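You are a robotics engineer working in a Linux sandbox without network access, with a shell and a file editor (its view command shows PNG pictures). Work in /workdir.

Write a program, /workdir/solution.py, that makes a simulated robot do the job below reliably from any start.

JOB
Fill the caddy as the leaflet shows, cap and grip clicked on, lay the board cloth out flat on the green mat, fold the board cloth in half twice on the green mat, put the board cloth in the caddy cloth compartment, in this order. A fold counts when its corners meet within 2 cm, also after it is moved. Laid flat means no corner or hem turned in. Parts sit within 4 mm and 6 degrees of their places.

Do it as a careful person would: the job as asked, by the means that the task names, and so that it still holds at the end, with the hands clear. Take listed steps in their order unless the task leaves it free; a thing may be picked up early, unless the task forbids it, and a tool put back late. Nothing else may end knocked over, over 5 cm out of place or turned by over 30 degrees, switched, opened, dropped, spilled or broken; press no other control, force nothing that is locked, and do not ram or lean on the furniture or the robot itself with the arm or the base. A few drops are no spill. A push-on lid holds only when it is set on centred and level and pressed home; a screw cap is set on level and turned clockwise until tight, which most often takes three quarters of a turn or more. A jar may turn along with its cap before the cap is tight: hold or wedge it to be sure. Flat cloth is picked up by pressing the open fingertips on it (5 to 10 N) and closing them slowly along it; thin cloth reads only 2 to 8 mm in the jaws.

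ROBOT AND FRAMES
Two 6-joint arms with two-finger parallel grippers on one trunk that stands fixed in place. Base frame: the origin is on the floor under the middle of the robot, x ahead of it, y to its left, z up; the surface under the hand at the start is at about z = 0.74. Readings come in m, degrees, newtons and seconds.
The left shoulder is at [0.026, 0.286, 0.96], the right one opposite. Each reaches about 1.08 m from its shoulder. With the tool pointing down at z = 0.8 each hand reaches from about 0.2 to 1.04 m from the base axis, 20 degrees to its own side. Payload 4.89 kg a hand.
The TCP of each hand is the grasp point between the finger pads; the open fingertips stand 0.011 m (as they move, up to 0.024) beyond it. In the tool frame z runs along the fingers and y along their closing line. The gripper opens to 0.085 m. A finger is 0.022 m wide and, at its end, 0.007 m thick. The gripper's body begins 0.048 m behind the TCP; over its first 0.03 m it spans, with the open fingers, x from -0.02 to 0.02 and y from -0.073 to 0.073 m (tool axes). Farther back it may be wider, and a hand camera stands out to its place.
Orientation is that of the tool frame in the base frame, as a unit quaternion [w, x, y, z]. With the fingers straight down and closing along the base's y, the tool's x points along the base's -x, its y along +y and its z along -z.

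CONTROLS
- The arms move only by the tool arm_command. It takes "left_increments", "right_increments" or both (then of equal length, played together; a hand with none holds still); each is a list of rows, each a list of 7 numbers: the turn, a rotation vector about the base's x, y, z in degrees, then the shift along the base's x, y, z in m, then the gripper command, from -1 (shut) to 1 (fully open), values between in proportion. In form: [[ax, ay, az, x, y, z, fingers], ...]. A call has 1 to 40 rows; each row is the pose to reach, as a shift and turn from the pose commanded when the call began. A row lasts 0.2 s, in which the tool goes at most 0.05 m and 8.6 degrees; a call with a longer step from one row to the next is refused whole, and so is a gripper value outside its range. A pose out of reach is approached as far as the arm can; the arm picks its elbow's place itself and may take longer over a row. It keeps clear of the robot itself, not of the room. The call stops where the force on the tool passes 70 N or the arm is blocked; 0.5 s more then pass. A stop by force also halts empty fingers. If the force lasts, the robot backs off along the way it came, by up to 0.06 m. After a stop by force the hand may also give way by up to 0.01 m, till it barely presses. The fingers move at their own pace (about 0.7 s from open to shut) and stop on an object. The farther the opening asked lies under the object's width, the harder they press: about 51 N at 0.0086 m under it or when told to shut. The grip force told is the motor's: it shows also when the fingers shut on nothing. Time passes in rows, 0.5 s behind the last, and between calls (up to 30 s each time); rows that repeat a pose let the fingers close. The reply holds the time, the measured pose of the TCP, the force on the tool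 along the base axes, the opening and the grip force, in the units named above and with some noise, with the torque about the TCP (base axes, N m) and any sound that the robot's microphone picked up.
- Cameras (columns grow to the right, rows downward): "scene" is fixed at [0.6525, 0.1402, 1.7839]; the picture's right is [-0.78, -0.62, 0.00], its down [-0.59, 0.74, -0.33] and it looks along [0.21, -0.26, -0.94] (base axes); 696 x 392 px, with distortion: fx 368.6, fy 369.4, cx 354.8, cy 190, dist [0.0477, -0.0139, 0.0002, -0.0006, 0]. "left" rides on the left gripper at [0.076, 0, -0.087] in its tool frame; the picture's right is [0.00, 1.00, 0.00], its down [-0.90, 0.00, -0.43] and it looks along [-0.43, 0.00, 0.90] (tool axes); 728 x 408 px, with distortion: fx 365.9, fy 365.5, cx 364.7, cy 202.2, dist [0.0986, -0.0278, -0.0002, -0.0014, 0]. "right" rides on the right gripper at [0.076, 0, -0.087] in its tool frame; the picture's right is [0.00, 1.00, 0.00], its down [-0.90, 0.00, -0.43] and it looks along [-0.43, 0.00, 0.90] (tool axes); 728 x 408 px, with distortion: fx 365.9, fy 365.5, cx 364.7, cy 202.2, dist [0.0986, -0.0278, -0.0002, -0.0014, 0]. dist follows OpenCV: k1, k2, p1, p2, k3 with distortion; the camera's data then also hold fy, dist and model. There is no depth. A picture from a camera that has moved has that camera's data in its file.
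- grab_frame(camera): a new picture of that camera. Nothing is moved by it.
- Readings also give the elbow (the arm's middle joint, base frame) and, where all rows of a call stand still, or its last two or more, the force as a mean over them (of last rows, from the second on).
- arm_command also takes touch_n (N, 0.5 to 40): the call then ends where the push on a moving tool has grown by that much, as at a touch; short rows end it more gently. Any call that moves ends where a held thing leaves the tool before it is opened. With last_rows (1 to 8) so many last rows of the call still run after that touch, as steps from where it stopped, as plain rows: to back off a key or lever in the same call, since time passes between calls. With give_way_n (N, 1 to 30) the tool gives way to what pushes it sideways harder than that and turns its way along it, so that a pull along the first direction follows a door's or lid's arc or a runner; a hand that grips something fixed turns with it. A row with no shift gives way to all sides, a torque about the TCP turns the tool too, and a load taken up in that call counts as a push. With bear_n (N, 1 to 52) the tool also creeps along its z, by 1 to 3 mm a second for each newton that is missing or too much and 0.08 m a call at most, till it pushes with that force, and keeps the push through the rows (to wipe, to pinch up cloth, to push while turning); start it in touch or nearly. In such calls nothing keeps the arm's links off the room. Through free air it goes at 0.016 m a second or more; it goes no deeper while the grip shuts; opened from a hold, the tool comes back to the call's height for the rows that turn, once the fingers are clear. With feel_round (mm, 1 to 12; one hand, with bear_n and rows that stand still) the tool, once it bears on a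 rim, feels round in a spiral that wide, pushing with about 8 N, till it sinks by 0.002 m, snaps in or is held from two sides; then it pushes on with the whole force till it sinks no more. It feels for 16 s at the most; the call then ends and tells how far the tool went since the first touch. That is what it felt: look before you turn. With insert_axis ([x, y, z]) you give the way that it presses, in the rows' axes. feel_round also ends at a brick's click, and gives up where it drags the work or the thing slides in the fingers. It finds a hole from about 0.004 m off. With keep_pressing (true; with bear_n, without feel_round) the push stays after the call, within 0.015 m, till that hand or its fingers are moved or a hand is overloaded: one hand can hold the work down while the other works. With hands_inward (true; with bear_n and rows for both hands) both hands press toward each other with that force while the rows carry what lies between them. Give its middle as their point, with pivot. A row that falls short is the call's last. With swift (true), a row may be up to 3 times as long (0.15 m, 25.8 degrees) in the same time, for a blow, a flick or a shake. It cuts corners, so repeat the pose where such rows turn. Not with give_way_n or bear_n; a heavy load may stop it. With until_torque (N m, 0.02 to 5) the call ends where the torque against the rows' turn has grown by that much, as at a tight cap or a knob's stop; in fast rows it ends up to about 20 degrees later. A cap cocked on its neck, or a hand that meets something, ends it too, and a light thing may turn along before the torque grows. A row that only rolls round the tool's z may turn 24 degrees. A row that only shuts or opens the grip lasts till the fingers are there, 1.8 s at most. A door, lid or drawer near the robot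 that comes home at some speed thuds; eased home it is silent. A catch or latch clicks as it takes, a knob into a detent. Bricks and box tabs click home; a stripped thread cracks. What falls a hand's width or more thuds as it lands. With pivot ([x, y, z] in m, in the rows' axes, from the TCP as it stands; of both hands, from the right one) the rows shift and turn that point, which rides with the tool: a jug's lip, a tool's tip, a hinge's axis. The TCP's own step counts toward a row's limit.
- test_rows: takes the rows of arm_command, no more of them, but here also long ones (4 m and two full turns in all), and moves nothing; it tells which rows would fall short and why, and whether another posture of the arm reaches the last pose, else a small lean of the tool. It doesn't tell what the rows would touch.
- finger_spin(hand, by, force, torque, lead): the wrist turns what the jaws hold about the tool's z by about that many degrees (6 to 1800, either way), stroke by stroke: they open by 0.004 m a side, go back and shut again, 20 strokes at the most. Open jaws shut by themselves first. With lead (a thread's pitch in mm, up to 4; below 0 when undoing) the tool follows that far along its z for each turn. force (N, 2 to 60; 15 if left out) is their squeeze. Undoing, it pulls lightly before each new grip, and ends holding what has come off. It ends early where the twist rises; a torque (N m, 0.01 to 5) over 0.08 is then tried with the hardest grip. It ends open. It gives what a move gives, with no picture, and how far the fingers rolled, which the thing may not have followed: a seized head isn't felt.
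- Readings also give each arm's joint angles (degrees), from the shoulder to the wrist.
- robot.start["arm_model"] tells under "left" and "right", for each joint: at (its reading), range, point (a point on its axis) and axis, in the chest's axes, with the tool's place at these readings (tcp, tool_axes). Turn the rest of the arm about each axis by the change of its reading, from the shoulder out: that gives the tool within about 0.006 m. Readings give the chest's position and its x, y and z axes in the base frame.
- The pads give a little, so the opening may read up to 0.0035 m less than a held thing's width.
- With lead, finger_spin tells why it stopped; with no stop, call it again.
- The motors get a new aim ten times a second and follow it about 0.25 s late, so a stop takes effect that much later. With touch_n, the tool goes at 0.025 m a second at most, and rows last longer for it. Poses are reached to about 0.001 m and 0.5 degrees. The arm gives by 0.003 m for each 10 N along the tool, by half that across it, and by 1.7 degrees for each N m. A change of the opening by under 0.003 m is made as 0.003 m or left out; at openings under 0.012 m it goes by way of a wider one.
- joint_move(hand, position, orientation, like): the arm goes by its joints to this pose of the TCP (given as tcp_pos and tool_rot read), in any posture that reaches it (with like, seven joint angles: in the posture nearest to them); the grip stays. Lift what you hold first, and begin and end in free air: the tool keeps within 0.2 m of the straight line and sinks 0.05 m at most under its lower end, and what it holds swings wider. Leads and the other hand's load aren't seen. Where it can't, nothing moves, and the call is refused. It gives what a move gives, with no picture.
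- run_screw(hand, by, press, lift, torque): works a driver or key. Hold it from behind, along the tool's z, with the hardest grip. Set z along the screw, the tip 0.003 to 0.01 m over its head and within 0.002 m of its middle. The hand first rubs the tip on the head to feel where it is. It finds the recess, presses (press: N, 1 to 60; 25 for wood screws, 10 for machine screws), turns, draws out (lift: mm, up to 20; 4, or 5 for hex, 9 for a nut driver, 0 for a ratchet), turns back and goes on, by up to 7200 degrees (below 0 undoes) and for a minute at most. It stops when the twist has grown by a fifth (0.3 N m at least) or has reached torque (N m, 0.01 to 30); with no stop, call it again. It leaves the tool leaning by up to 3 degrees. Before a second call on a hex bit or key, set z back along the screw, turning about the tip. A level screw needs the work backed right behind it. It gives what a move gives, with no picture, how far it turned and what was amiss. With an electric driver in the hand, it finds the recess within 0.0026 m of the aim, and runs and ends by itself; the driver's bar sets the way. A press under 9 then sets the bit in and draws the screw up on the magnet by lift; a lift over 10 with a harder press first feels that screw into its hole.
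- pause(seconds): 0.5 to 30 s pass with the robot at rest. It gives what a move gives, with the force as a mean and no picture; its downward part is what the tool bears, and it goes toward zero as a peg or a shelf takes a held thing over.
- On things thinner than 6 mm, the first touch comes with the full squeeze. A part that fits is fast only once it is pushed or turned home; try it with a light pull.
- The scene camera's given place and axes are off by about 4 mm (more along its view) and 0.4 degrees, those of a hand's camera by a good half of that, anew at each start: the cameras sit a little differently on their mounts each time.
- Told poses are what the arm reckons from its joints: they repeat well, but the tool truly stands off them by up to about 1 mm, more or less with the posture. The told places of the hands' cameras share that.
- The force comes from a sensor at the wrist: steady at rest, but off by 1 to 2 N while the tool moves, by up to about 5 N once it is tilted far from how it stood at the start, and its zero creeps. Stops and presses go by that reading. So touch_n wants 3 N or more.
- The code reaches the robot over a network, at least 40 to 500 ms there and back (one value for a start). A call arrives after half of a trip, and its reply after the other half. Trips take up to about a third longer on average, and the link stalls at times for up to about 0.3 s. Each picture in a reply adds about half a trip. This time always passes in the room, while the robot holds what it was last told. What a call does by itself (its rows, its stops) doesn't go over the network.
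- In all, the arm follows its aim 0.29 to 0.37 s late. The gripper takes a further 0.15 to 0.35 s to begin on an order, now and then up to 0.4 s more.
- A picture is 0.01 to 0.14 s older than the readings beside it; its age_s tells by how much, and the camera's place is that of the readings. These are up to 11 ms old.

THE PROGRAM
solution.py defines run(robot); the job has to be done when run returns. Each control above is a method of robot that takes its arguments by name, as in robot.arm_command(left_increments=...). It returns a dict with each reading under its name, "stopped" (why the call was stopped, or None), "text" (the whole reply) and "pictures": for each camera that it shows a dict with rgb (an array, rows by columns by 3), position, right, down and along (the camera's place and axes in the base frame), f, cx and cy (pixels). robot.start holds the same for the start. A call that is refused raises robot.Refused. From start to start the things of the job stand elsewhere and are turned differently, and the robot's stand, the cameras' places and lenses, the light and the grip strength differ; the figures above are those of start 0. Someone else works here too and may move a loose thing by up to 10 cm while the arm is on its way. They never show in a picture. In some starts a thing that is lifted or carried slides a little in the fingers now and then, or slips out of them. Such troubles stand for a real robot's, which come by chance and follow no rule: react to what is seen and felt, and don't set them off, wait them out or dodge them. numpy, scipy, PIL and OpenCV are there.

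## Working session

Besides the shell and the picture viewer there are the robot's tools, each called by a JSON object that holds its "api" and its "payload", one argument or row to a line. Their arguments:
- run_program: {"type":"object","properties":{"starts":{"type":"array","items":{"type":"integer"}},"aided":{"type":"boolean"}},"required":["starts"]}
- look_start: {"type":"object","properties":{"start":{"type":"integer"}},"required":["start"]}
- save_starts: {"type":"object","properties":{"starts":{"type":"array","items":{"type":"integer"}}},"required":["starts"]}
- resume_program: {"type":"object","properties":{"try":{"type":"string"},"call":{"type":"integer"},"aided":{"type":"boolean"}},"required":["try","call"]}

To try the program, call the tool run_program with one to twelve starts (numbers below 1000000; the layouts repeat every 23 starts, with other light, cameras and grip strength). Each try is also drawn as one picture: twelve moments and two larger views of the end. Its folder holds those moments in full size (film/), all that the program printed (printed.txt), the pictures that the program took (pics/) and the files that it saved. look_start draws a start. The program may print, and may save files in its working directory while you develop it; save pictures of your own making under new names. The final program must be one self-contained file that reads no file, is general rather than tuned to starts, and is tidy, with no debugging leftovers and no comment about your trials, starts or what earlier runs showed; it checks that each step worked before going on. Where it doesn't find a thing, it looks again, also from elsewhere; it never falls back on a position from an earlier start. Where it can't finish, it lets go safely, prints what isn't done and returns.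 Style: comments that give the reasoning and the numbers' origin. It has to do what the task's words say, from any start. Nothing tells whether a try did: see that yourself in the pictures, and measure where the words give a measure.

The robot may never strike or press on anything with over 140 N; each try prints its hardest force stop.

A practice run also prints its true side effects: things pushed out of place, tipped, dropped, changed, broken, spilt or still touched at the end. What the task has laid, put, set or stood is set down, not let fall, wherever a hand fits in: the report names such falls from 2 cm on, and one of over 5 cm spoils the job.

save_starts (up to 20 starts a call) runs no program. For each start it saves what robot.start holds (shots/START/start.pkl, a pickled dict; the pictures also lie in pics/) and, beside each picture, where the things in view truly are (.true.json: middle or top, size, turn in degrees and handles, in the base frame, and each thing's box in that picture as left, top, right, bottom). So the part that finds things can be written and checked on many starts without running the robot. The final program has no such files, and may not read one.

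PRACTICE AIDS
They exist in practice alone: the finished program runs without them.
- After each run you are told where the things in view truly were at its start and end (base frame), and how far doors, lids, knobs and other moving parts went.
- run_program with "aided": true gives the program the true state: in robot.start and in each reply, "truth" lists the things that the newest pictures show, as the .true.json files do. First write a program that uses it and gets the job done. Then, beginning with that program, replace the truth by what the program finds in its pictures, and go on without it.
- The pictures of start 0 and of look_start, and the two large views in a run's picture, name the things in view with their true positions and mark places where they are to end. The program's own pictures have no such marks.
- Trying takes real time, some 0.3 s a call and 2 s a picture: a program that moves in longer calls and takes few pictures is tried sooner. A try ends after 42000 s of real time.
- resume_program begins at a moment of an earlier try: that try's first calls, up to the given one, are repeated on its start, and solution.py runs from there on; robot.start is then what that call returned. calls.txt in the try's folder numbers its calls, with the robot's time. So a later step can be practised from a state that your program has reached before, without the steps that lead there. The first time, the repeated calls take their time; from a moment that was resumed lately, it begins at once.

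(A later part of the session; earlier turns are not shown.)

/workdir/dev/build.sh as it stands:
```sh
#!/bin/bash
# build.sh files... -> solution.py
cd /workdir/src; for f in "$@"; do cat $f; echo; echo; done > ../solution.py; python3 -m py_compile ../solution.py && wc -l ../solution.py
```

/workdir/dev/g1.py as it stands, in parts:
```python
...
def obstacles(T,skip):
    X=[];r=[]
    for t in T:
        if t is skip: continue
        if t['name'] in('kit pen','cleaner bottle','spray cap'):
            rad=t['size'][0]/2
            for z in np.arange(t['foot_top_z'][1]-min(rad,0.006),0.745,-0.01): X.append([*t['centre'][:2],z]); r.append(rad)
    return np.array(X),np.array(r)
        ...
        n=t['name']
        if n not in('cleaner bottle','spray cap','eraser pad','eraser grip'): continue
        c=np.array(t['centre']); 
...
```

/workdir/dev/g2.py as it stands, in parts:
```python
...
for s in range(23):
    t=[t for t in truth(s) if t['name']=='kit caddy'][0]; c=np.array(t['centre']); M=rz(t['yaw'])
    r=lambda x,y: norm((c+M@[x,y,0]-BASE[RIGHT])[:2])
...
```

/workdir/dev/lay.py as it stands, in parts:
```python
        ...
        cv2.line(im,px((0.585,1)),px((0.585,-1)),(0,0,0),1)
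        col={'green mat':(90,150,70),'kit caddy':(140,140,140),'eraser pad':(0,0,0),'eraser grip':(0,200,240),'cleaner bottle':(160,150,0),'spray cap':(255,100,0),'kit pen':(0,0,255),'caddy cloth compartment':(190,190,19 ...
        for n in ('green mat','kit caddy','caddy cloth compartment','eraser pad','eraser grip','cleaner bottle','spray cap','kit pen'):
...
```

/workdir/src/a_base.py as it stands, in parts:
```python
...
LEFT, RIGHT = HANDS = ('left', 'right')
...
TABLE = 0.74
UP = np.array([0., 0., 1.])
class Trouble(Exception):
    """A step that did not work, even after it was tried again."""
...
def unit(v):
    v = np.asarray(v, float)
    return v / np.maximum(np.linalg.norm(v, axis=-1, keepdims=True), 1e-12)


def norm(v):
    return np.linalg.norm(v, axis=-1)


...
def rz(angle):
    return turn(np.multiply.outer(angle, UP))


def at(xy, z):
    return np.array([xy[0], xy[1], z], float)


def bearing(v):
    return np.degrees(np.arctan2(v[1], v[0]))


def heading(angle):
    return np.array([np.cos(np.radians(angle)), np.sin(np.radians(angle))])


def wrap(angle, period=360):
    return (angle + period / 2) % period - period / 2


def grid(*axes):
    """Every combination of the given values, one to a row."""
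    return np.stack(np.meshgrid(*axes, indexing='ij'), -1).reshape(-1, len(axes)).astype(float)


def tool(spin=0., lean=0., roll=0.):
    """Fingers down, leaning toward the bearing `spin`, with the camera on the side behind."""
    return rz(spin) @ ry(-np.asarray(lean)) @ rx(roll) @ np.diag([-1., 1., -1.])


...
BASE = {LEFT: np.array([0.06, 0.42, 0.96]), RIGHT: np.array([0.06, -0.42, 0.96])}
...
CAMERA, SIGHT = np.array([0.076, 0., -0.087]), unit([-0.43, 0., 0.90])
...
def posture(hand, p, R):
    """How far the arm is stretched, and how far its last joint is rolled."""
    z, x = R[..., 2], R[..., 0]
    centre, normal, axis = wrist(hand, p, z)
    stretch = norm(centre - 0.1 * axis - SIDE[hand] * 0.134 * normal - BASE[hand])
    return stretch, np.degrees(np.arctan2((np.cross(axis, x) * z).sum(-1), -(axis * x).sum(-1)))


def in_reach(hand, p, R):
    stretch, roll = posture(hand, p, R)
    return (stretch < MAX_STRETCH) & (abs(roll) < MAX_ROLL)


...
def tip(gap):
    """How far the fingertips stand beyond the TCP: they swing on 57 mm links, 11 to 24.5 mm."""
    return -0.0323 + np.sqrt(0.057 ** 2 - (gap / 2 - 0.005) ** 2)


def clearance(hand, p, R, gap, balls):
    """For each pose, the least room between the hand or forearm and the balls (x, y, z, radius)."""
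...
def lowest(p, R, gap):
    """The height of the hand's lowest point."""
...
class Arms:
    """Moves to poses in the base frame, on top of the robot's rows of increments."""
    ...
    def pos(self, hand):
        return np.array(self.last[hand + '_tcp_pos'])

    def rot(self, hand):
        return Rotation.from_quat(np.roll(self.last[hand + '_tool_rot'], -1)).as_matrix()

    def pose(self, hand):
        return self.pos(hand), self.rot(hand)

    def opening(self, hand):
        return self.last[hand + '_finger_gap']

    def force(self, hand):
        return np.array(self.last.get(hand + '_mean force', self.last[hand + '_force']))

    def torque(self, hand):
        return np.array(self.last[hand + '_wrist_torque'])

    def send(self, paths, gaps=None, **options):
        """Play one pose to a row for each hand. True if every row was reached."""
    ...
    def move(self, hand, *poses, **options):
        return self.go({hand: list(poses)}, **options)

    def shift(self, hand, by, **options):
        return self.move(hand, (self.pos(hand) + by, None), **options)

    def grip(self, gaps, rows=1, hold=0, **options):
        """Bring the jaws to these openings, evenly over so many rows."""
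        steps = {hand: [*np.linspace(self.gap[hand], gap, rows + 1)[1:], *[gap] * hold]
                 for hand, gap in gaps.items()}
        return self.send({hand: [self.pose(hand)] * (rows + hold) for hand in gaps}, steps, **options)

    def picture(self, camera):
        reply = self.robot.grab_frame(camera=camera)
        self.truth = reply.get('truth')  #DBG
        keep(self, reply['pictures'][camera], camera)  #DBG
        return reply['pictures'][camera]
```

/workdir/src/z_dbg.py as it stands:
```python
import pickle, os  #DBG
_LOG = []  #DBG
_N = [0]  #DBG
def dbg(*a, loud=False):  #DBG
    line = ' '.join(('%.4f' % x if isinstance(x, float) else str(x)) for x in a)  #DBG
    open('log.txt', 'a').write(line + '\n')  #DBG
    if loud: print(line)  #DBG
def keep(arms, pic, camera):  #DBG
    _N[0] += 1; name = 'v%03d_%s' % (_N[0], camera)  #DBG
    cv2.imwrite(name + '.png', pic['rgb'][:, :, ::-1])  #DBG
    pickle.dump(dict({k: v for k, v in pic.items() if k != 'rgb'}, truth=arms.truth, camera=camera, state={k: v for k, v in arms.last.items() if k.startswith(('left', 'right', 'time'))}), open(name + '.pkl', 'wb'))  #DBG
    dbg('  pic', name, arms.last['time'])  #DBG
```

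View /workdir/dev/a.png

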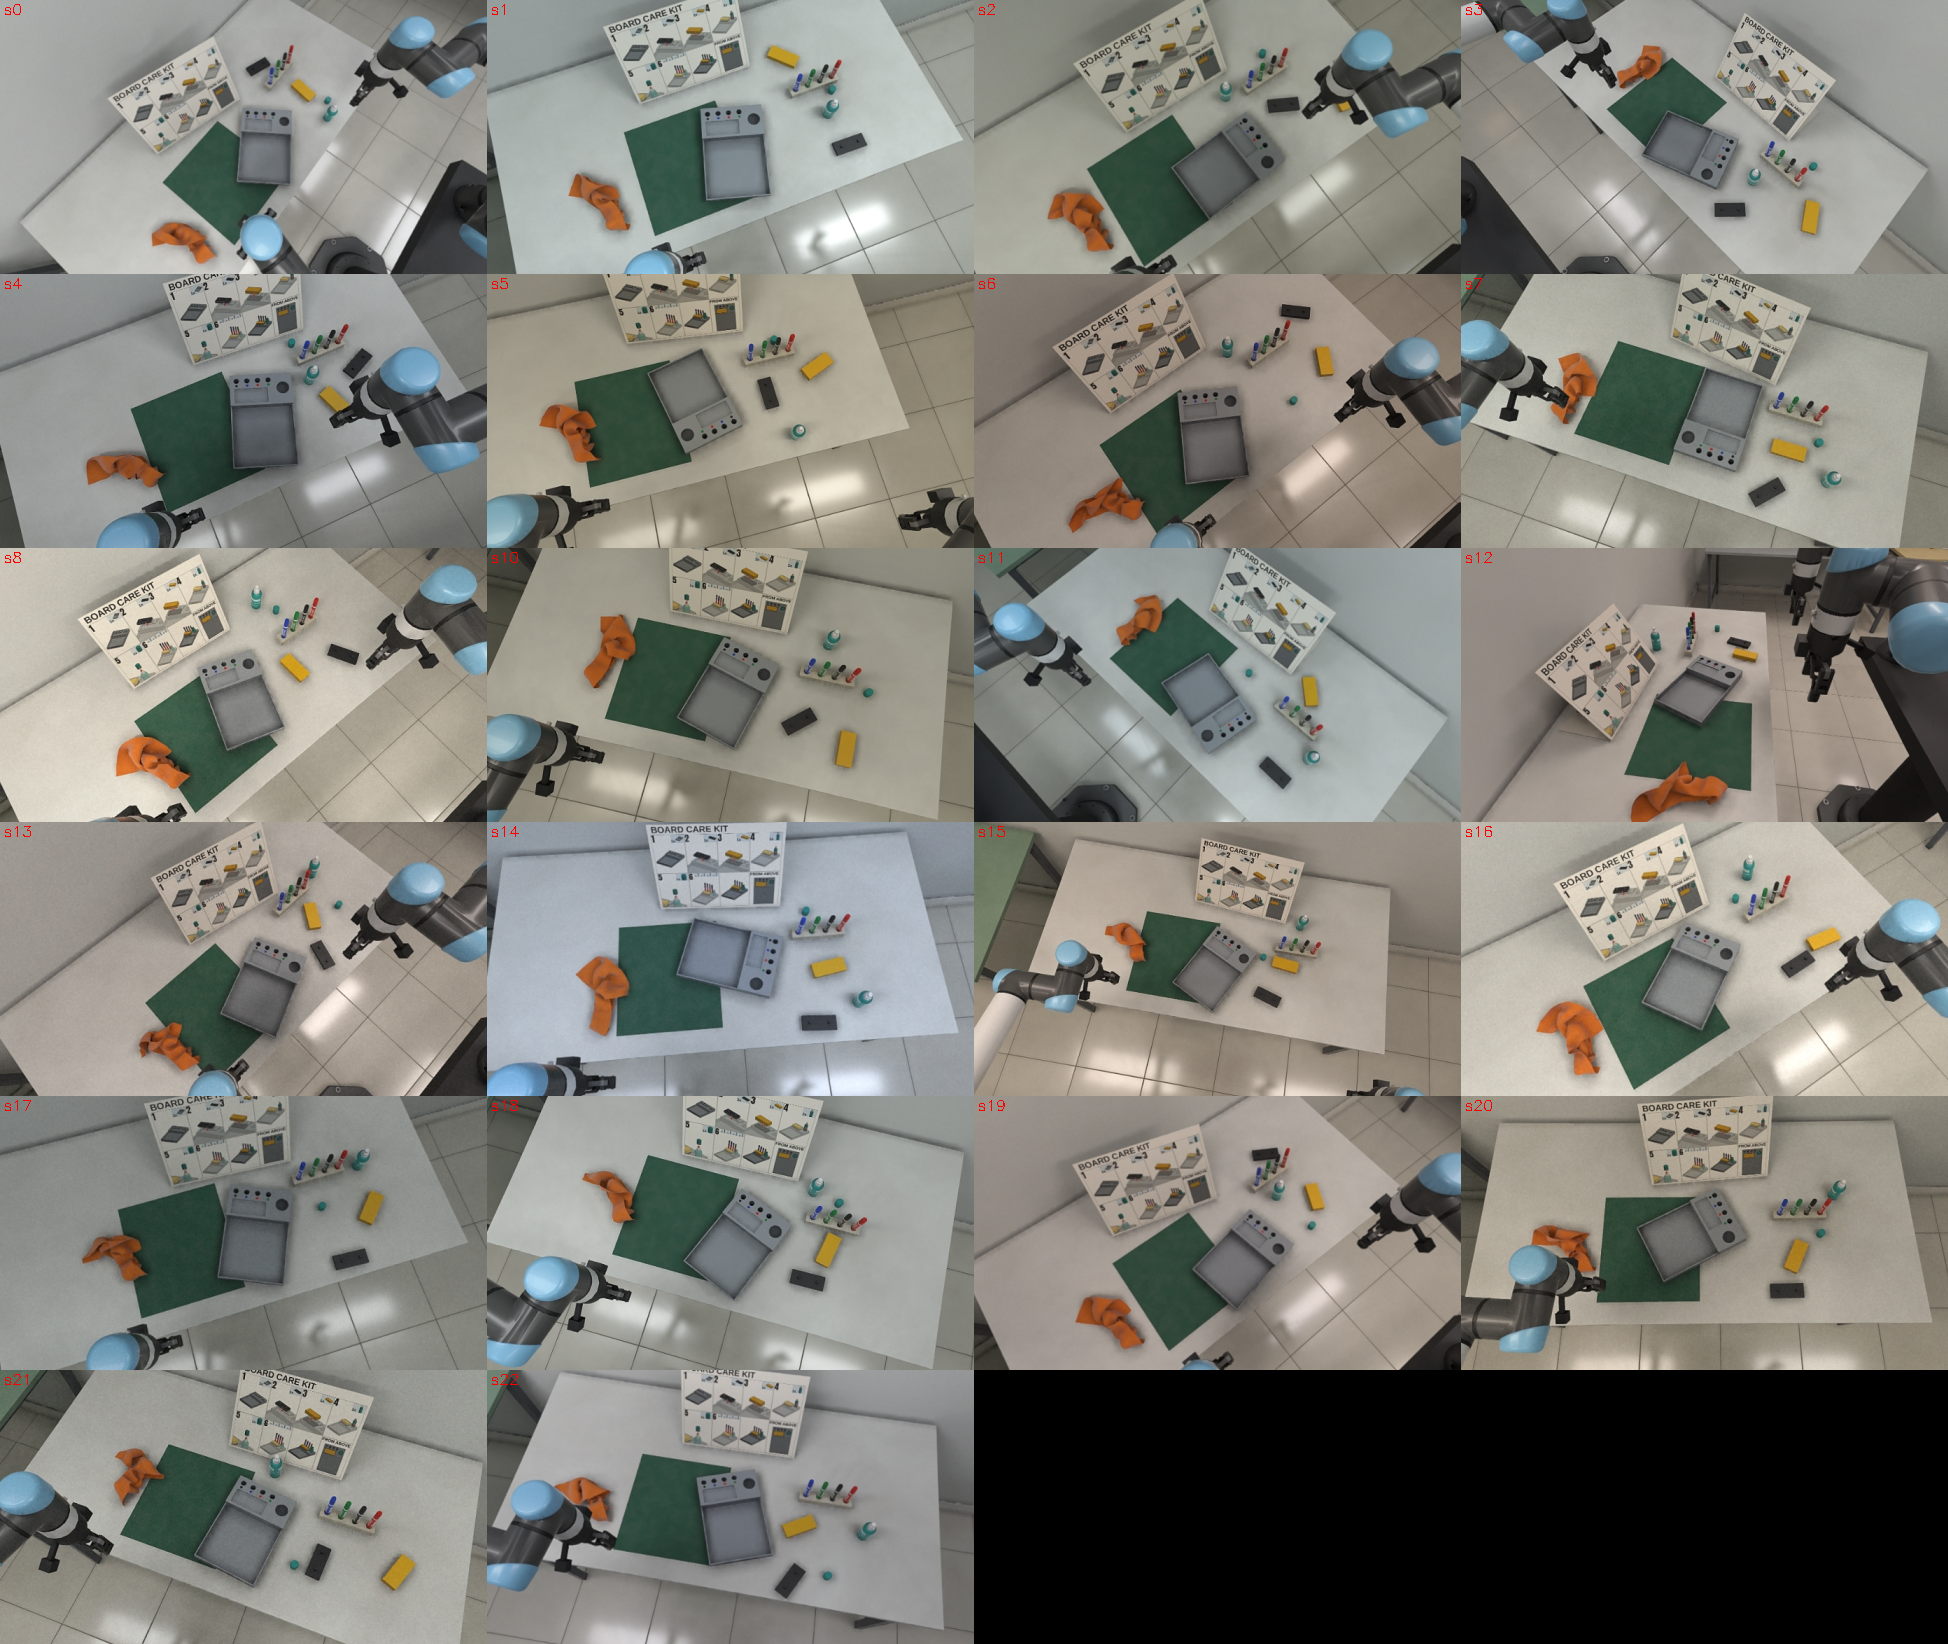

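```bash
cd /workdir/src; cat > b_things.py <<'E'
# ---------------------------------------------------------------- the things of the kit
# Sizes were measured in close-ups from the hand camera. Each thing's origin is the middle
# of its foot, with z up.

def ring(radius, z, x=0., y=0., count=32):
    angles = np.arange(count) * 2 * np.pi / count
    return np.stack([x + radius * np.cos(angles), y + radius * np.sin(angles), z + 0 * angles], 1)


def balls_along(xs, ys, zs, radius):
    points = grid(xs, ys, zs)
    return np.c_[points, np.full(len(points), radius)]


class Shape:
    """A part: its convex outline, the balls that stand for it as an obstacle, and its grip."""

    def __init__(self, outline, balls, width, height, length=None, grip_z=None):
        self.outline, self.balls = outline, balls
        self.width, self.height = width, height
        self.length = length     # boxes only: along their x
        self.grip_z = grip_z     # tall parts only: where the TCP takes them


def box_shape(height):
    return Shape(grid([-0.0545, 0.0545], [-0.0235, 0.0235], [0, height]),
                 balls_along(np.linspace(-0.047, 0.047, 7), [-0.016, 0, 0.016], [0.014], 0.009),
                 0.047, height, length=0.109)


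def round_shape(profile, height, grip_z=None):
    radius = max(r for r, _ in profile)
    zs = np.arange(height - 0.006, 0, -0.012)
    balls = balls_along([0], [0], zs, radius)
    balls[:, 3] = np.interp(zs, [z for _, z in profile], [r for r, _ in profile])
    return Shape(np.vstack([ring(r, z) for r, z in profile]), balls, 2 * radius, height, grip_z=grip_z)


PENS = ('black pen', 'blue pen', 'red pen', 'green pen')
SHAPES = {
    'pad': box_shape(0.016),
    'grip': box_shape(0.022),
    'bottle': round_shape([(0.02, 0.001), (0.02, 0.076), (0.0175, 0.084), (0.0125, 0.089)], 0.116, 0.076),
    'cap': round_shape([(0.0125, 0), (0.0125, 0.029), (0.0115, 0.03)], 0.03),
    **{pen: round_shape([(0.008, 0), (0.008, 0.131), (0.0065, 0.134)], 0.134, 0.121) for pen in PENS},
}

# The caddy: a cloth compartment at -y, and at +y a block with the holes.
CADDY_HALF, CADDY_TOP, CADDY_FLOOR = np.array([0.105, 0.156]), 0.036, 0.004
COMPARTMENT = np.array([0., -0.052, CADDY_FLOOR])
RECESS, BOTTLE_HOLE = np.array([-0.0342, 0.0815, 0.028]), np.array([0.074, 0.102, 0.006])
PEN_HOLES = [np.array([-0.083 + 0.0365 * k, 0.134, 0.006]) for k in range(4)]
CADDY_BALLS = np.vstack([
    balls_along([-0.102, 0.102], np.arange(-0.153, 0.05, 0.017), [0.026], 0.006),
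    balls_along(np.linspace(-0.102, 0.102, 13), [-0.153], [0.026], 0.006),
    balls_along(np.linspace(-0.095, 0.095, 10), np.linspace(0.057, 0.146, 5), [0.024], 0.012)])


class Thing:
    def __init__(self, name, p, R=None):
        self.name, self.p = name, np.array(p, float)
        self.R = np.eye(3) if R is None else R
        self.shape = SHAPES.get(name)

    @property
    def yaw(self):
        return bearing(self.R[:, 0])

    @property
    def upright(self):
        return self.R[2, 2] > 0.95

    def place(self, local):
        """Points of the thing's own frame in the base frame."""
        return self.p + np.asarray(local, float) @ self.R.T

    def balls(self):
        local = CADDY_BALLS if self.name == 'caddy' else self.shape.balls
        return np.c_[self.place(local[:, :3]), local[:, 3]]


def room_between(balls, others):
    if not len(others):
        return 1.
    return (norm(balls[:, None, :3] - others[:, :3]) - balls[:, None, 3] - others[:, 3]).min()
E
cat > d_kit.py <<'E'
# ---------------------------------------------------------------- filling the caddy

CLEAR_Z = TABLE + 0.155   # the pens, tallest on the table, reach up 0.14
AMPLE = 0.012             # room beyond this is not worth a more awkward pose


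def choose(hand, P, R, cost, gap, balls, load=None):
    """The best of these hand poses, and a straight way from it up above everything.

    `load` is a held Thing in the tool's frame. Returns (index, way up, room) or None.
    """
    index = np.flatnonzero(in_reach(hand, P, R) & (lowest(P, R, gap) > TABLE + 0.0015))
    if not len(index):
        return None
    balls = balls[norm(balls[:, :2] - P[:, :2].mean(0)) < 0.3]
    index = index[np.argsort(cost[index])][:4000]
    room = np.concatenate([clearance(hand, P[part], R[part], gap, balls)
                           for part in np.array_split(index, len(index) // 400 + 1)])

    def price(k, room):
        return cost[k] + 8000 * np.maximum(AMPLE - room, 0)

    best = None
    slants = grid([0, -0.015, -0.035, -0.06, -0.1], [0, -0.03, 0.03, -0.08, 0.08])
    shares = np.linspace(0.12, 1, 8)
    for j in np.argsort(price(index, room))[:40]:
        k = index[j]
        if best and price(k, room[j]) >= best[0]:
            break
        carried = np.empty((0, 4))
        if load is not None:
            carried = Thing(load.name, P[k] + R[k] @ load.p, R[k] @ load.R).balls()
        bottom = min([lowest(P[k], R[k], gap), *(carried[:, 2] - carried[:, 3])])
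        for slant in slants:
            way = at(slant, max(CLEAR_Z - bottom, 0.03))
            path, same = P[k] + shares[:, None] * way, np.repeat(R[k][None], len(shares), 0)
            if not in_reach(hand, path, same).all():
                continue
            free = min(room[j], clearance(hand, path, same, gap, balls).min())
            if load is not None:
                free = min(free, *(0.006 + room_between(carried + [*(share * way), 0], balls)
                                   for share in shares[1:]))
            total = price(k, free) + 60 * norm(slant)
            if best is None or total < best[0]:
                best = (total, k, way, free)
    return best[1:] if best else None


class Kit:
    """Puts the parts into the caddy with the right hand."""

    def __init__(self, arms, eyes):
        self.arms, self.eyes = arms, eyes
        self.things = eyes.things

    def travel(self, pose, gap=None):
        """Go to a pose above everything, from another such pose."""
        if gap is not None:
            self.arms.gap[RIGHT] = gap
        if not self.arms.move(RIGHT, pose, hold=1):
            raise Trouble('the hand was stopped on its way')

    # ---- taking

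    def grasps(self, part):
        """Hand poses that take a standing part, their costs, and which of them hold it squarely."""
        shape = part.shape
        if shape.length:
            # The jaws close across a box; it comes round to them if they are a little askew.
            skew, lean, roll, flip, back = grid(
                np.arange(-30, 31, 6), np.arange(-54, 55, 3), [0, -8, 8], [0, 180], [0, 0.02, 0.035]).T
            axis = wrap(part.yaw, 180)
            spin, gap = axis + skew, shape.width + 0.022
            cost = abs(skew) + 300 * back
            centre = part.p - back[:, None] * at(heading(axis), 0)
        else:
            spin, lean, roll, flip = grid(
                np.arange(-110, 111, 5), np.arange(0, 61, 3), [0, -8, 8, -16, 16], [0, 180]).T
            skew, gap = 0 * spin, shape.width + 0.014
            cost, centre = 0.02 * abs(spin), np.tile(part.p, (len(spin), 1))
        R = tool(spin, lean, roll) @ rz(flip)
        square = (skew == 0) & (roll == 0)
        cost = cost + 0.3 * abs(lean) + abs(roll) + 15 * ~square
        # The pads' middle, 5 mm beyond the TCP, goes on the part's axis.
        P = centre - 0.005 * R[:, :, 2] * [1, 1, 0]
        if shape.grip_z:
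            P[:, 2] += shape.grip_z
        else:
            # Low parts are held by their upper part, so that the fingers clear their seat.
            slope = tip(shape.width) * R[:, 2, 2] - 0.011 * abs(R[:, 2, 0])
            P[:, 2] += np.where(square & (abs(lean) < 25), 0.006, 0.003) - slope + gap / 2 * abs(R[:, 2, 1])
        return P, R, cost + 0.02 * abs(posture(RIGHT, P, R)[1]), gap, square

    def plan_take(self, part):
        P, R, cost, gap, square = self.grasps(part)
        if part.name in PENS:
            cost = cost + 30 * (R[:, 2, 2] < -0.97)   # a lean of 14 degrees reaches every hole
        found = choose(RIGHT, P, R, cost, gap, self.eyes.obstacles(part.name))
        if found is None:
            return None
        k = found[0]
        load = Thing(part.name, R[k].T @ (part.p - P[k]), R[k].T @ part.R)
        found = choose(RIGHT, P[[k]], R[[k]], cost[[k]], gap, self.eyes.obstacles(part.name), load) or found
        return P[k], R[k], gap, found[1], found[2], square[k]

    def take(self, name):
        """Grip a part and lift it clear. Returns it in the tool's frame, and if it sits squarely."""
        arms = self.arms
        part = self.eyes.find(name)
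        plan = self.plan_take(part)
        if plan is None or plan[4] < 0.002:
            raise Trouble(f'no room to take the {name}')
        p, R, gap, way, room, square = plan
        dbg('take', name, part.p, 'lean %.0f' % np.degrees(np.arccos(-R[2, 2])), 'roll %.0f' % posture(RIGHT, p, R)[1], way, room, square)  #DBG
        self.travel((p + way, R), gap)
        before = part.p
        part = self.eyes.find(name)
        p = p + part.p - before
        arms.move(RIGHT, (p + 0.03 * unit(way), R), step=0.035)
        arms.move(RIGHT, (p, R), touch_n=6)
        dbg('  at', arms.pos(RIGHT) - p, arms.force(RIGHT))  #DBG
        arms.grip({RIGHT: part.shape.width - 0.007}, rows=2, hold=2)
        dbg('  held', arms.opening(RIGHT), arms.last['right_grasp_force'], arms.force(RIGHT), arms.pos(RIGHT) - p)  #DBG
        if abs(arms.opening(RIGHT) - part.shape.width + 0.001) > 0.004:
            raise Trouble(f'the jaws missed the {name}')
        load = Thing(name, R.T @ (part.p - p), R.T @ part.R)
        first = 0.032 if name in PENS else 0.004    # straight up out of its hole
        arms.move(RIGHT, (p + first * UP, R), (p + way, R), step=0.03)
        self.eyes.in_hand(load)  #DBG
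        return load, square

    # ---- putting

    def plan_put(self, load, goal, skip=()):
        """The hand pose that holds the load at its goal, and the way down to it."""
        shape = load.shape
        turns = np.array([0., 180.]) if shape.length else np.arange(0., 360., 5)
        R = goal.R @ rz(turns) @ load.R.T
        P = goal.p - R @ load.p
        cost = 0.05 * abs(posture(RIGHT, P, R)[1] - posture(RIGHT, *self.arms.pose(RIGHT))[1])
        found = choose(RIGHT, P, R, cost, shape.width + 0.01, self.eyes.obstacles(load.name, *skip), load)
        if found is None or found[2] < 0.002:
            return None
        return P[found[0]], R[found[0]], found[1]

    def let_go(self, load, way):
        arms = self.arms
        arms.grip({RIGHT: load.shape.width + 0.01}, hold=1)
        p = arms.pos(RIGHT)
        arms.move(RIGHT, (p + 0.015 * UP, None), (p + way, None), step=0.03)

    def free_spot(self, name):
        spots = grid(np.arange(0.66, 0.87, 0.02), np.arange(-0.7, -0.1, 0.02), [TABLE])
        balls = self.eyes.obstacles(name)
        free = (norm(spots[:, None, :2] - balls[:, :2]) - balls[:, 3]).min(1)
        caddy = self.things['caddy']
        free[(abs((spots - caddy.p) @ caddy.R)[:, :2] < CADDY_HALF).all(1)] = 0
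        free[self.eyes.on_mat(spots, 0.07)] = 0
        return spots[np.argmax(np.minimum(free, 0.13) - 0.05 * norm(spots - [0.78, -0.4, TABLE]))]

    def set_down(self, load):
        """Stand the held part on a free spot nearby, to take it again more squarely."""
        arms = self.arms
        now = arms.rot(RIGHT) @ load.R
        goal = Thing(load.name, self.free_spot(load.name), rz(bearing(now[:, 0])))
        plan = self.plan_put(load, goal)
        if plan is None:
            raise Trouble(f'no room to set the {load.name} down')
        p, R, way = plan
        self.travel((p + way, R))
        arms.move(RIGHT, (p + 0.015 * UP, R), step=0.035)
        arms.move(RIGHT, (p - 0.01 * UP, R), touch_n=3)
        dbg('  set down', load.name, goal.p, arms.pos(RIGHT) - p)  #DBG
        self.let_go(load, way)
        self.things[load.name] = goal

    def seat(self, name):
        """Where a part belongs, and how deep it sinks on its way there."""
        caddy = self.things['caddy']
        if name == 'pad':
            return Thing(name, caddy.place(RECESS), caddy.R), CADDY_TOP - RECESS[2]
        if name == 'bottle':
            return Thing(name, caddy.place(BOTTLE_HOLE), caddy.R), CADDY_TOP - BOTTLE_HOLE[2]
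        if name in PENS:
            hole = PEN_HOLES[self.eyes.dots.index(name)]
            return Thing(name, caddy.place(hole), caddy.R), CADDY_TOP - hole[2]
        if name == 'grip':
            pad = self.things['pad']
            return Thing(name, pad.place([0, 0, 0.016]), pad.R), 0.007
        bottle = self.things['bottle']
        return Thing(name, bottle.place([0, 0, 0.091]), bottle.R), 0.025

    def insert(self, load):
        arms, name = self.arms, load.name
        under = {'grip': ('pad',), 'cap': ('bottle',)}.get(name, ())
        plan = self.plan_put(load, self.seat(name)[0], ('caddy', *under))
        if plan is None:
            return False
        p, R, way = plan
        dbg('put', name, p, 'roll %.0f' % posture(RIGHT, p, R)[1], way)  #DBG
        self.travel((p + way, R))
        self.eyes.find('caddy')
        goal, depth = self.seat(name)
        p, R, way = self.plan_put(load, goal, ('caddy', *under))
        arms.move(RIGHT, (p + way, R), (p + (depth + 0.02) * UP, R), (p + (depth + 0.005) * UP, R), step=0.03, hold=2)
        self.eyes.in_hand(load)  #DBG
        stop = 0.003 if name == 'pad' else -0.004
        arms.move(RIGHT, (p + stop * UP, R), touch_n=5)
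        dbg('  touch', name, arms.pos(RIGHT) - p, arms.force(RIGHT))  #DBG
        if under or arms.pos(RIGHT)[2] - p[2] > depth - 0.003:
            arms.heard = ''
            arms.send({RIGHT: [arms.pose(RIGHT)] * 5}, bear_n=48 if under else 8, feel_round=4, insert_axis=[0, 0, -1])
            dbg('  felt', name, arms.pos(RIGHT) - p, arms.force(RIGHT), arms.opening(RIGHT), arms.last['text'][:600].split('time:')[0])  #DBG
            arms.shift(RIGHT, 0.0 * UP, hold=2)
            dbg('  after', arms.pos(RIGHT) - p, arms.force(RIGHT))  #DBG
        self.let_go(load, way)
        self.things[name] = goal
        self.eyes.report(name, goal)  #DBG
        return True

    def fit(self, name):
        load, square = self.take(name)
        if not (square and self.insert(load)):
            self.set_down(load)
            load, square = self.take(name)
            if not self.insert(load):
                raise Trouble(f'no room to put the {name} in')

    # ---- the caddy

    def slide_caddy(self, stops):
        """Hold the compartment's wall and slide the caddy through these (x, y, yaw)."""
        arms, caddy = self.arms, self.things['caddy']
        holds = [(caddy.place([x, y, 0.037]), spin) for x, y, spin in
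                 [(-0.1025, -0.02, 90), (0.1025, -0.02, 90), (-0.1025, -0.09, 90), (0.1025, -0.09, 90),
                  (0, -0.1535, 0)]]
        P = np.array([p for p, _ in holds for _ in range(14)])
        R = np.array([tool(caddy.yaw + spin + flip, lean) for _, spin in holds
                      for flip in (0, 180) for lean in (0, -10, 10, -20, 20, -30, 30)])
        cost = 100 * (1 + R[:, 2, 2]) + 30 * norm(P - caddy.p)
        poses, start = [], np.array([*caddy.p[:2], caddy.yaw])
        for stop in stops:
            stop = np.array([*stop[:2], start[2] + wrap(stop[2] - start[2])])
            count = int(max(norm(stop[:2] - start[:2]) / 0.02, abs(stop[2] - start[2]) / 6)) + 1
            poses += [start + (stop - start) * k / count for k in range(1, count + 1)]
            start = stop
        moved = [(at(s, caddy.p[2]) + (P - caddy.p) @ rz(s[2] - caddy.yaw).T, rz(s[2] - caddy.yaw) @ R)
                 for s in poses]
        rolls = np.array([posture(RIGHT, *pose)[1] for pose in [(P, R), *moved]])
        fine = np.all([in_reach(RIGHT, *pose) for pose in moved], 0) & (abs(np.diff(rolls, axis=0)).max(0) < 90)
        found = fine.any() and choose(RIGHT, P[fine], R[fine], cost[fine], 0.03, self.eyes.obstacles('caddy'))
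        if not found:
            raise Trouble('no hold on the caddy')
        k, way = np.flatnonzero(fine)[found[0]], found[1]
        self.travel((P[k] + way, R[k]), 0.03)
        arms.move(RIGHT, (P[k] + 0.03 * UP, R[k]), step=0.035)
        arms.move(RIGHT, (P[k], R[k]), touch_n=6)
        arms.grip({RIGHT: 0}, rows=2, hold=2)
        dbg('wall', arms.opening(RIGHT), arms.force(RIGHT), arms.pos(RIGHT) - P[k])  #DBG
        arms.move(RIGHT, *[(p[k], r[k]) for p, r in moved], step=0.021, hold=2)
        dbg('slid', arms.force(RIGHT), arms.torque(RIGHT))  #DBG
        arms.grip({RIGHT: 0.03}, hold=1)
        p = arms.pos(RIGHT)
        arms.move(RIGHT, (p + 0.03 * UP, None), (p + [-0.02, 0, 0.155], None))
        self.things['caddy'] = Thing('caddy', at(start, caddy.p[2]), rz(start[2]))
        self.eyes.find('caddy')
        dbg('caddy', start, self.things['caddy'].p, self.things['caddy'].yaw)  #DBG

    def draw_caddy_near(self):
        """Slide the caddy, past the loose parts, until an upright hand reaches its block."""
        caddy = self.things['caddy']
        others = self.eyes.obstacles('caddy')
        now = min(room_between(caddy.balls(), others), 0.012) - 0.002
        best = None
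        for by in grid(np.arange(-0.16, 0.01, 0.02), np.arange(-0.1, 0.11, 0.02), [0]):
            far = [norm((caddy.place(spot) + by - BASE[RIGHT])[:2]) - limit for spot, limit in
                   [(RECESS, 0.87), (BOTTLE_HOLE, 0.87), (PEN_HOLES[0], 0.935), (PEN_HOLES[3], 0.935)]]
            cost = norm(by) + 10 * max(0, *far)
            # Its middle stays well on the table.
            if caddy.p[0] + by[0] > 0.7 and (best is None or cost < best[0]) and all(
                    room_between(caddy.balls() + [*(by * share), 0], others) > now
                    for share in (0.25, 0.5, 0.75, 1)):
                best = (cost, by)
        if best and norm(best[1]) > 0.005:
            self.slide_caddy([(*(caddy.p + best[1])[:2], caddy.yaw)])

    def fill(self):
        self.draw_caddy_near()
        order = ['pad', 'grip', 'bottle', 'cap', *PENS]
        while order:
            name = order[0]
            plan = self.plan_take(self.things[name])
            if plan is None or plan[4] < 0.004:
                # Pens that box a part in have to go first.
                name = min((pen for pen in order if pen in PENS), default=name,
                           key=lambda pen: norm(self.things[pen].p - self.things[name].p))
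                dbg('boxed in', order[0], loud=True)  #DBG
            self.fit(name)
            order.remove(name)

    def park_caddy(self):
        """Slide the caddy off the mat and turn its compartment toward the robot."""
        caddy, y = self.things['caddy'], self.eyes.mat[1]
        self.slide_caddy([(0.73, y - 0.365, caddy.yaw), (0.73, y - 0.365, -90), (0.755, y - 0.295, -90)])
E
cat > t_truth.py <<'E'
class TrueEyes:
    NAMES = {'kit caddy': 'caddy', 'eraser pad': 'pad', 'eraser grip': 'grip', 'cleaner bottle': 'bottle', 'spray cap': 'cap'}
    def __init__(s, arms):
        s.arms = arms; s.things = {}; s.dots = list(PENS); s.T = {}
        s.read(arms.robot.start['truth'])
    def read(s, truth):
        pens = [t for t in truth if t['name'] == 'kit pen']
        for t in truth:
            if t['name'] == 'green mat': s.mat = np.array(t['top'])
            n = s.NAMES.get(t['name'])
            if t['name'] == 'kit pen':
                if not hasattr(s, 'mat'): s.mat = np.array([u for u in truth if u['name'] == 'green mat'][0]['top'])
                k = (s.mat[1] - 0.444 - t['centre'][1]) / 0.046
                if abs(t['centre'][0] - 0.945) < 0.01 and abs(k - round(k)) < 0.2 and 0 <= round(k) < 4: n = ['blue pen', 'green pen', 'black pen', 'red pen'][round(k)]
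            if n:
                s.T[n] = t; z = t['foot_top_z'][0] if n != 'caddy' else t['centre'][2] - 0.018
                th = Thing(n, at(t['centre'], z), rz(t['yaw']))
                if n in s.things and norm(s.things[n].p - th.p) > 0.01: dbg('MOVED', n, s.things[n].p, th.p, t['tilt'], loud=s.loud)
                s.things[n] = th
    loud = False
    def survey(s):
        for y, spin in ((-0.6, 90), (-0.33, 90), (-0.06, 90), (-0.33, -90)):
            R = tool(spin, -25.5); s.arms.move(RIGHT, (np.array([0.85, y, 1.13]) - R @ CAMERA, R), hold=1); s.arms.picture(RIGHT); s.read(s.arms.truth)
    def find(s, name):
        s.arms.picture(RIGHT); s.read(s.arms.truth); return s.things[name]
    def on_mat(s, p, margin): return (abs(p[..., :2] - s.mat[:2]) < np.array([0.183, 0.167]) + margin).all(-1)
    def obstacles(s, *skip):
        B = [t.balls() for n, t in s.things.items() if n not in skip]
        B.append(balls_along([0.945], s.mat[1] - np.arange(0.435, 0.6, 0.013), [TABLE + 0.015], 0.019))
        x0 = max([1.05] + [t.p[0] + 0.03 for n, t in s.things.items() if t.p[1] > s.mat[1] - 0.38])
        for z in np.arange(0.01, 0.27, 0.04): B.append(balls_along([x0 + 0.02 + z * 0.7], s.mat[1] + np.arange(-0.38, 0.06, 0.04), [TABLE + z], 0.02))
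        return np.vstack(B)
    def in_hand(s, load):
        s.arms.picture(RIGHT); p, R = s.arms.pose(RIGHT); w = Thing(load.name, p + R @ load.p, R @ load.R); c = w.place([0, 0, (0.023 if load.name == 'pad' else load.shape.height) / 2])
        t = min((t for t in s.arms.truth if 'tilt' in t), key=lambda t: norm(t['centre'] - c), default=None)
        if t: e = R.T @ (t['centre'] - c); dbg('  inhand', load.name, 'tool err', e, 'tilt', t['tilt'], 'gap', s.arms.opening(RIGHT), loud=norm(e) > 0.002 or t['tilt'] > 2)
    def report(s, name, goal):
        s.arms.picture(RIGHT); s.read(s.arms.truth); c = s.things['caddy']
        t = min((t for t in s.arms.truth if 'tilt' in t), key=lambda t: norm(t['centre'] - goal.place([0, 0, goal.shape.height / 2])))
        dbg('  placed', name, c.R.T @ (t['centre'] - c.p), 'foot', t['foot_top_z'], 'tilt', t['tilt'], 'yaw', wrap(t['yaw'] - c.yaw, 180) if goal.shape.length else '')
        return t
def run(robot):
    arms = Arms(robot); eyes = TrueEyes(arms); kit = Kit(arms, eyes)
    arms.move(LEFT, ([0.55, 0.55, 1.02], tool()))
    eyes.survey(); kit.fill(); kit.park_caddy()
    arms.move(RIGHT, ([0.6, -0.45, 1.02], tool()))
E
../dev/build.sh a_base.py z_dbg.py b_things.py d_kit.py t_truth.py
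```

```text
725 ../solution.py
```

{"api": "run_program", "payload": {
  "starts": [22,7,0],
  "aided": true
}}

```text
start 22: the program ran to its end; ended at 359 s after 174 calls; force stops 0; side effects: none; picture: runs/041_start22/film.png
truly, at the start (base frame, m): kit caddy middle [0.828, -0.1, 0.76], turned -70.0 degrees; kit pen middle [0.945, -0.428, 0.812], turned -90.0 degrees; kit pen middle [0.945, -0.336, 0.812], turned -90.0 degrees; kit pen middle [0.945, -0.474, 0.812], turned -90.0 degrees; kit pen middle [0.945, -0.382, 0.812], turned -90.0 degrees; cleaner bottle middle [0.842, -0.543, 0.798], turned -91.0 degrees; eraser pad middle [0.645, -0.319, 0.751], turned 151.0 degrees; spray cap middle [0.68, -0.435, 0.755], turned 51.0 degrees; eraser grip middle [0.831, -0.327, 0.751], turned -60.0 degrees; board cloth middle [0.815, 0.403, 0.761], its own corners [[0.741, 0.312, 0.744], [0.815, 0.401, 0.741], [0.82, 0.545, 0.741], [0.841, 0.337, 0.757]], 20% lying open; green mat top [0.835, 0.108, 0.742], turned -90.0 degrees; caddy cloth compartment top [0.779, -0.118, 0.745], turned -70.0 degrees
truly, at the end (base frame, m): kit caddy middle [0.756, -0.188, 0.758], turned -90.0 degrees; kit pen middle [0.89, -0.106, 0.812], turned -61.0 degrees; kit pen middle [0.89, -0.142, 0.812], turned 49.0 degrees; kit pen middle [0.89, -0.178, 0.812], turned 3.0 degrees; kit pen middle [0.89, -0.214, 0.812], turned -10.0 degrees; cleaner bottle middle [0.86, -0.263, 0.803], turned -79.0 degrees; eraser pad middle [0.838, -0.155, 0.782], turned 90.0 degrees; spray cap middle [0.86, -0.262, 0.852], turned 49.0 degrees; eraser grip middle [0.838, -0.155, 0.798], turned -90.0 degrees; board cloth middle [0.815, 0.403, 0.761], its own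 corners [[0.741, 0.312, 0.744], [0.815, 0.401, 0.741], [0.82, 0.545, 0.741], [0.841, 0.337, 0.757]], 20% lying open; green mat top [0.835, 0.108, 0.742], turned -90.0 degrees; caddy cloth compartment top [0.704, -0.188, 0.744], turned -90.0 degrees
  inhand pad tool err [0.0015 0.0002 0.0015] tilt 1 gap 0.0473
  inhand red pen tool err [-0.0005  0.0004  0.0043] tilt 0 gap 0.0155

start 7: the program ran to its end; ended at 369 s after 156 calls; force stops 1, the hardest at 88 N; side effects: none; picture: runs/041_start7/film.png
truly, at the start (base frame, m): kit caddy middle [0.852, -0.168, 0.758], turned 89.0 degrees; kit pen middle [0.945, -0.428, 0.812], turned -90.0 degrees; kit pen middle [0.945, -0.336, 0.812], turned -90.0 degrees; kit pen middle [0.945, -0.474, 0.812], turned -90.0 degrees; kit pen middle [0.945, -0.382, 0.812], turned -90.0 degrees; cleaner bottle middle [0.76, -0.556, 0.798], turned 147.0 degrees; eraser pad middle [0.667, -0.383, 0.751], turned -44.0 degrees; spray cap middle [0.872, -0.501, 0.755], turned 79.0 degrees; eraser grip middle [0.817, -0.414, 0.751], turned -89.0 degrees; board cloth middle [0.788, 0.344, 0.759], its own corners [[0.676, 0.307, 0.741], [0.779, 0.323, 0.741], [0.885, 0.449, 0.741], [0.791, 0.267, 0.744]], 26% lying open; green mat top [0.835, 0.108, 0.742], turned -90.0 degrees; caddy cloth compartment top [0.904, -0.169, 0.744], turned 89.0 degrees
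truly, at the end (base frame, m): kit caddy middle [0.788, -0.248, 0.758], turned 107.0 degrees; kit pen middle [0.685, -0.365, 0.812], turned -55.0 degrees; kit pen middle [0.674, -0.332, 0.812], turned -89.0 degrees; kit pen middle [0.664, -0.296, 0.812], turned -144.0 degrees; kit pen middle [0.653, -0.262, 0.812], turned -150.0 degrees; cleaner bottle middle [0.668, -0.206, 0.803], turned -152.0 degrees; eraser pad middle [0.721, -0.303, 0.782], turned -73.0 degrees; spray cap middle [0.668, -0.206, 0.852], turned 119.0 degrees; eraser grip middle [0.721, -0.302, 0.798], turned -73.0 degrees; board cloth middle [0.788, 0.344, 0.759], its own corners [[0.676, 0.307, 0.741], [0.779, 0.323, 0.741], [0.885, 0.449, 0.741], [0.791, 0.267, 0.744]], 26% lying open; green mat top [0.835, 0.108, 0.742], turned -90.0 degrees; caddy cloth compartment top [0.838, -0.232, 0.744], turned 107.0 degrees

start 0: the program ran to its end; ended at 338 s after 164 calls; force stops 0; side effects: none; picture: runs/041_start0/film.png
truly, at the start (base frame, m): kit caddy middle [0.789, -0.145, 0.76], turned -145.0 degrees; kit pen middle [0.945, -0.478, 0.812], turned -90.0 degrees; kit pen middle [0.945, -0.386, 0.812], turned -90.0 degrees; kit pen middle [0.945, -0.524, 0.812], turned -90.0 degrees; kit pen middle [0.945, -0.432, 0.812], turned -90.0 degrees; cleaner bottle middle [0.655, -0.416, 0.798], turned 12.0 degrees; eraser pad middle [1.045, -0.431, 0.751], turned 72.0 degrees; spray cap middle [0.698, -0.48, 0.755], turned 83.0 degrees; eraser grip middle [0.811, -0.456, 0.751], turned -10.0 degrees; board cloth middle [0.79, 0.314, 0.761], its own corners [[0.676, 0.291, 0.743], [0.779, 0.32, 0.741], [0.885, 0.412, 0.741], [0.739, 0.26, 0.794]], 20% lying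 open; green mat top [0.835, 0.058, 0.742], turned -90.0 degrees; caddy cloth compartment top [0.759, -0.103, 0.746], turned -145.0 degrees
truly, at the end (base frame, m): kit caddy middle [0.754, -0.238, 0.758], turned -90.0 degrees; kit pen middle [0.889, -0.157, 0.812], turned -11.0 degrees; kit pen middle [0.889, -0.193, 0.812], turned 41.0 degrees; kit pen middle [0.889, -0.229, 0.812], turned 0.0 degrees; kit pen middle [0.888, -0.265, 0.812], turned -9.0 degrees; cleaner bottle middle [0.656, -0.43, 0.798], turned 0.0 degrees; eraser pad middle [0.837, -0.206, 0.782], turned 90.0 degrees; spray cap middle [0.657, -0.43, 0.847], turned 71.0 degrees; eraser grip middle [0.837, -0.206, 0.798], turned 90.0 degrees; board cloth middle [0.79, 0.314, 0.761], its own corners [[0.676, 0.291, 0.743], [0.779, 0.32, 0.741], [0.885, 0.412, 0.741], [0.739, 0.26, 0.794]], 20% lying open; green mat top [0.835, 0.058, 0.742], turned -90.0 degrees; caddy cloth compartment top [0.702, -0.238, 0.744], turned -90.0 degrees
  inhand pad tool err [ 0.0002  0.0028 -0.0006] tilt 0 gap 0.0492
  inhand bottle tool err [ 0.0004 -0.0009  0.1104] tilt 0 gap 0.0328
  inhand bottle tool err [-0.0912  0.0566  0.0418] tilt 1 gap 0.0328
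  inhand black pen tool err [ 0.0017 -0.0005  0.0037] tilt 0 gap 0.0156
```

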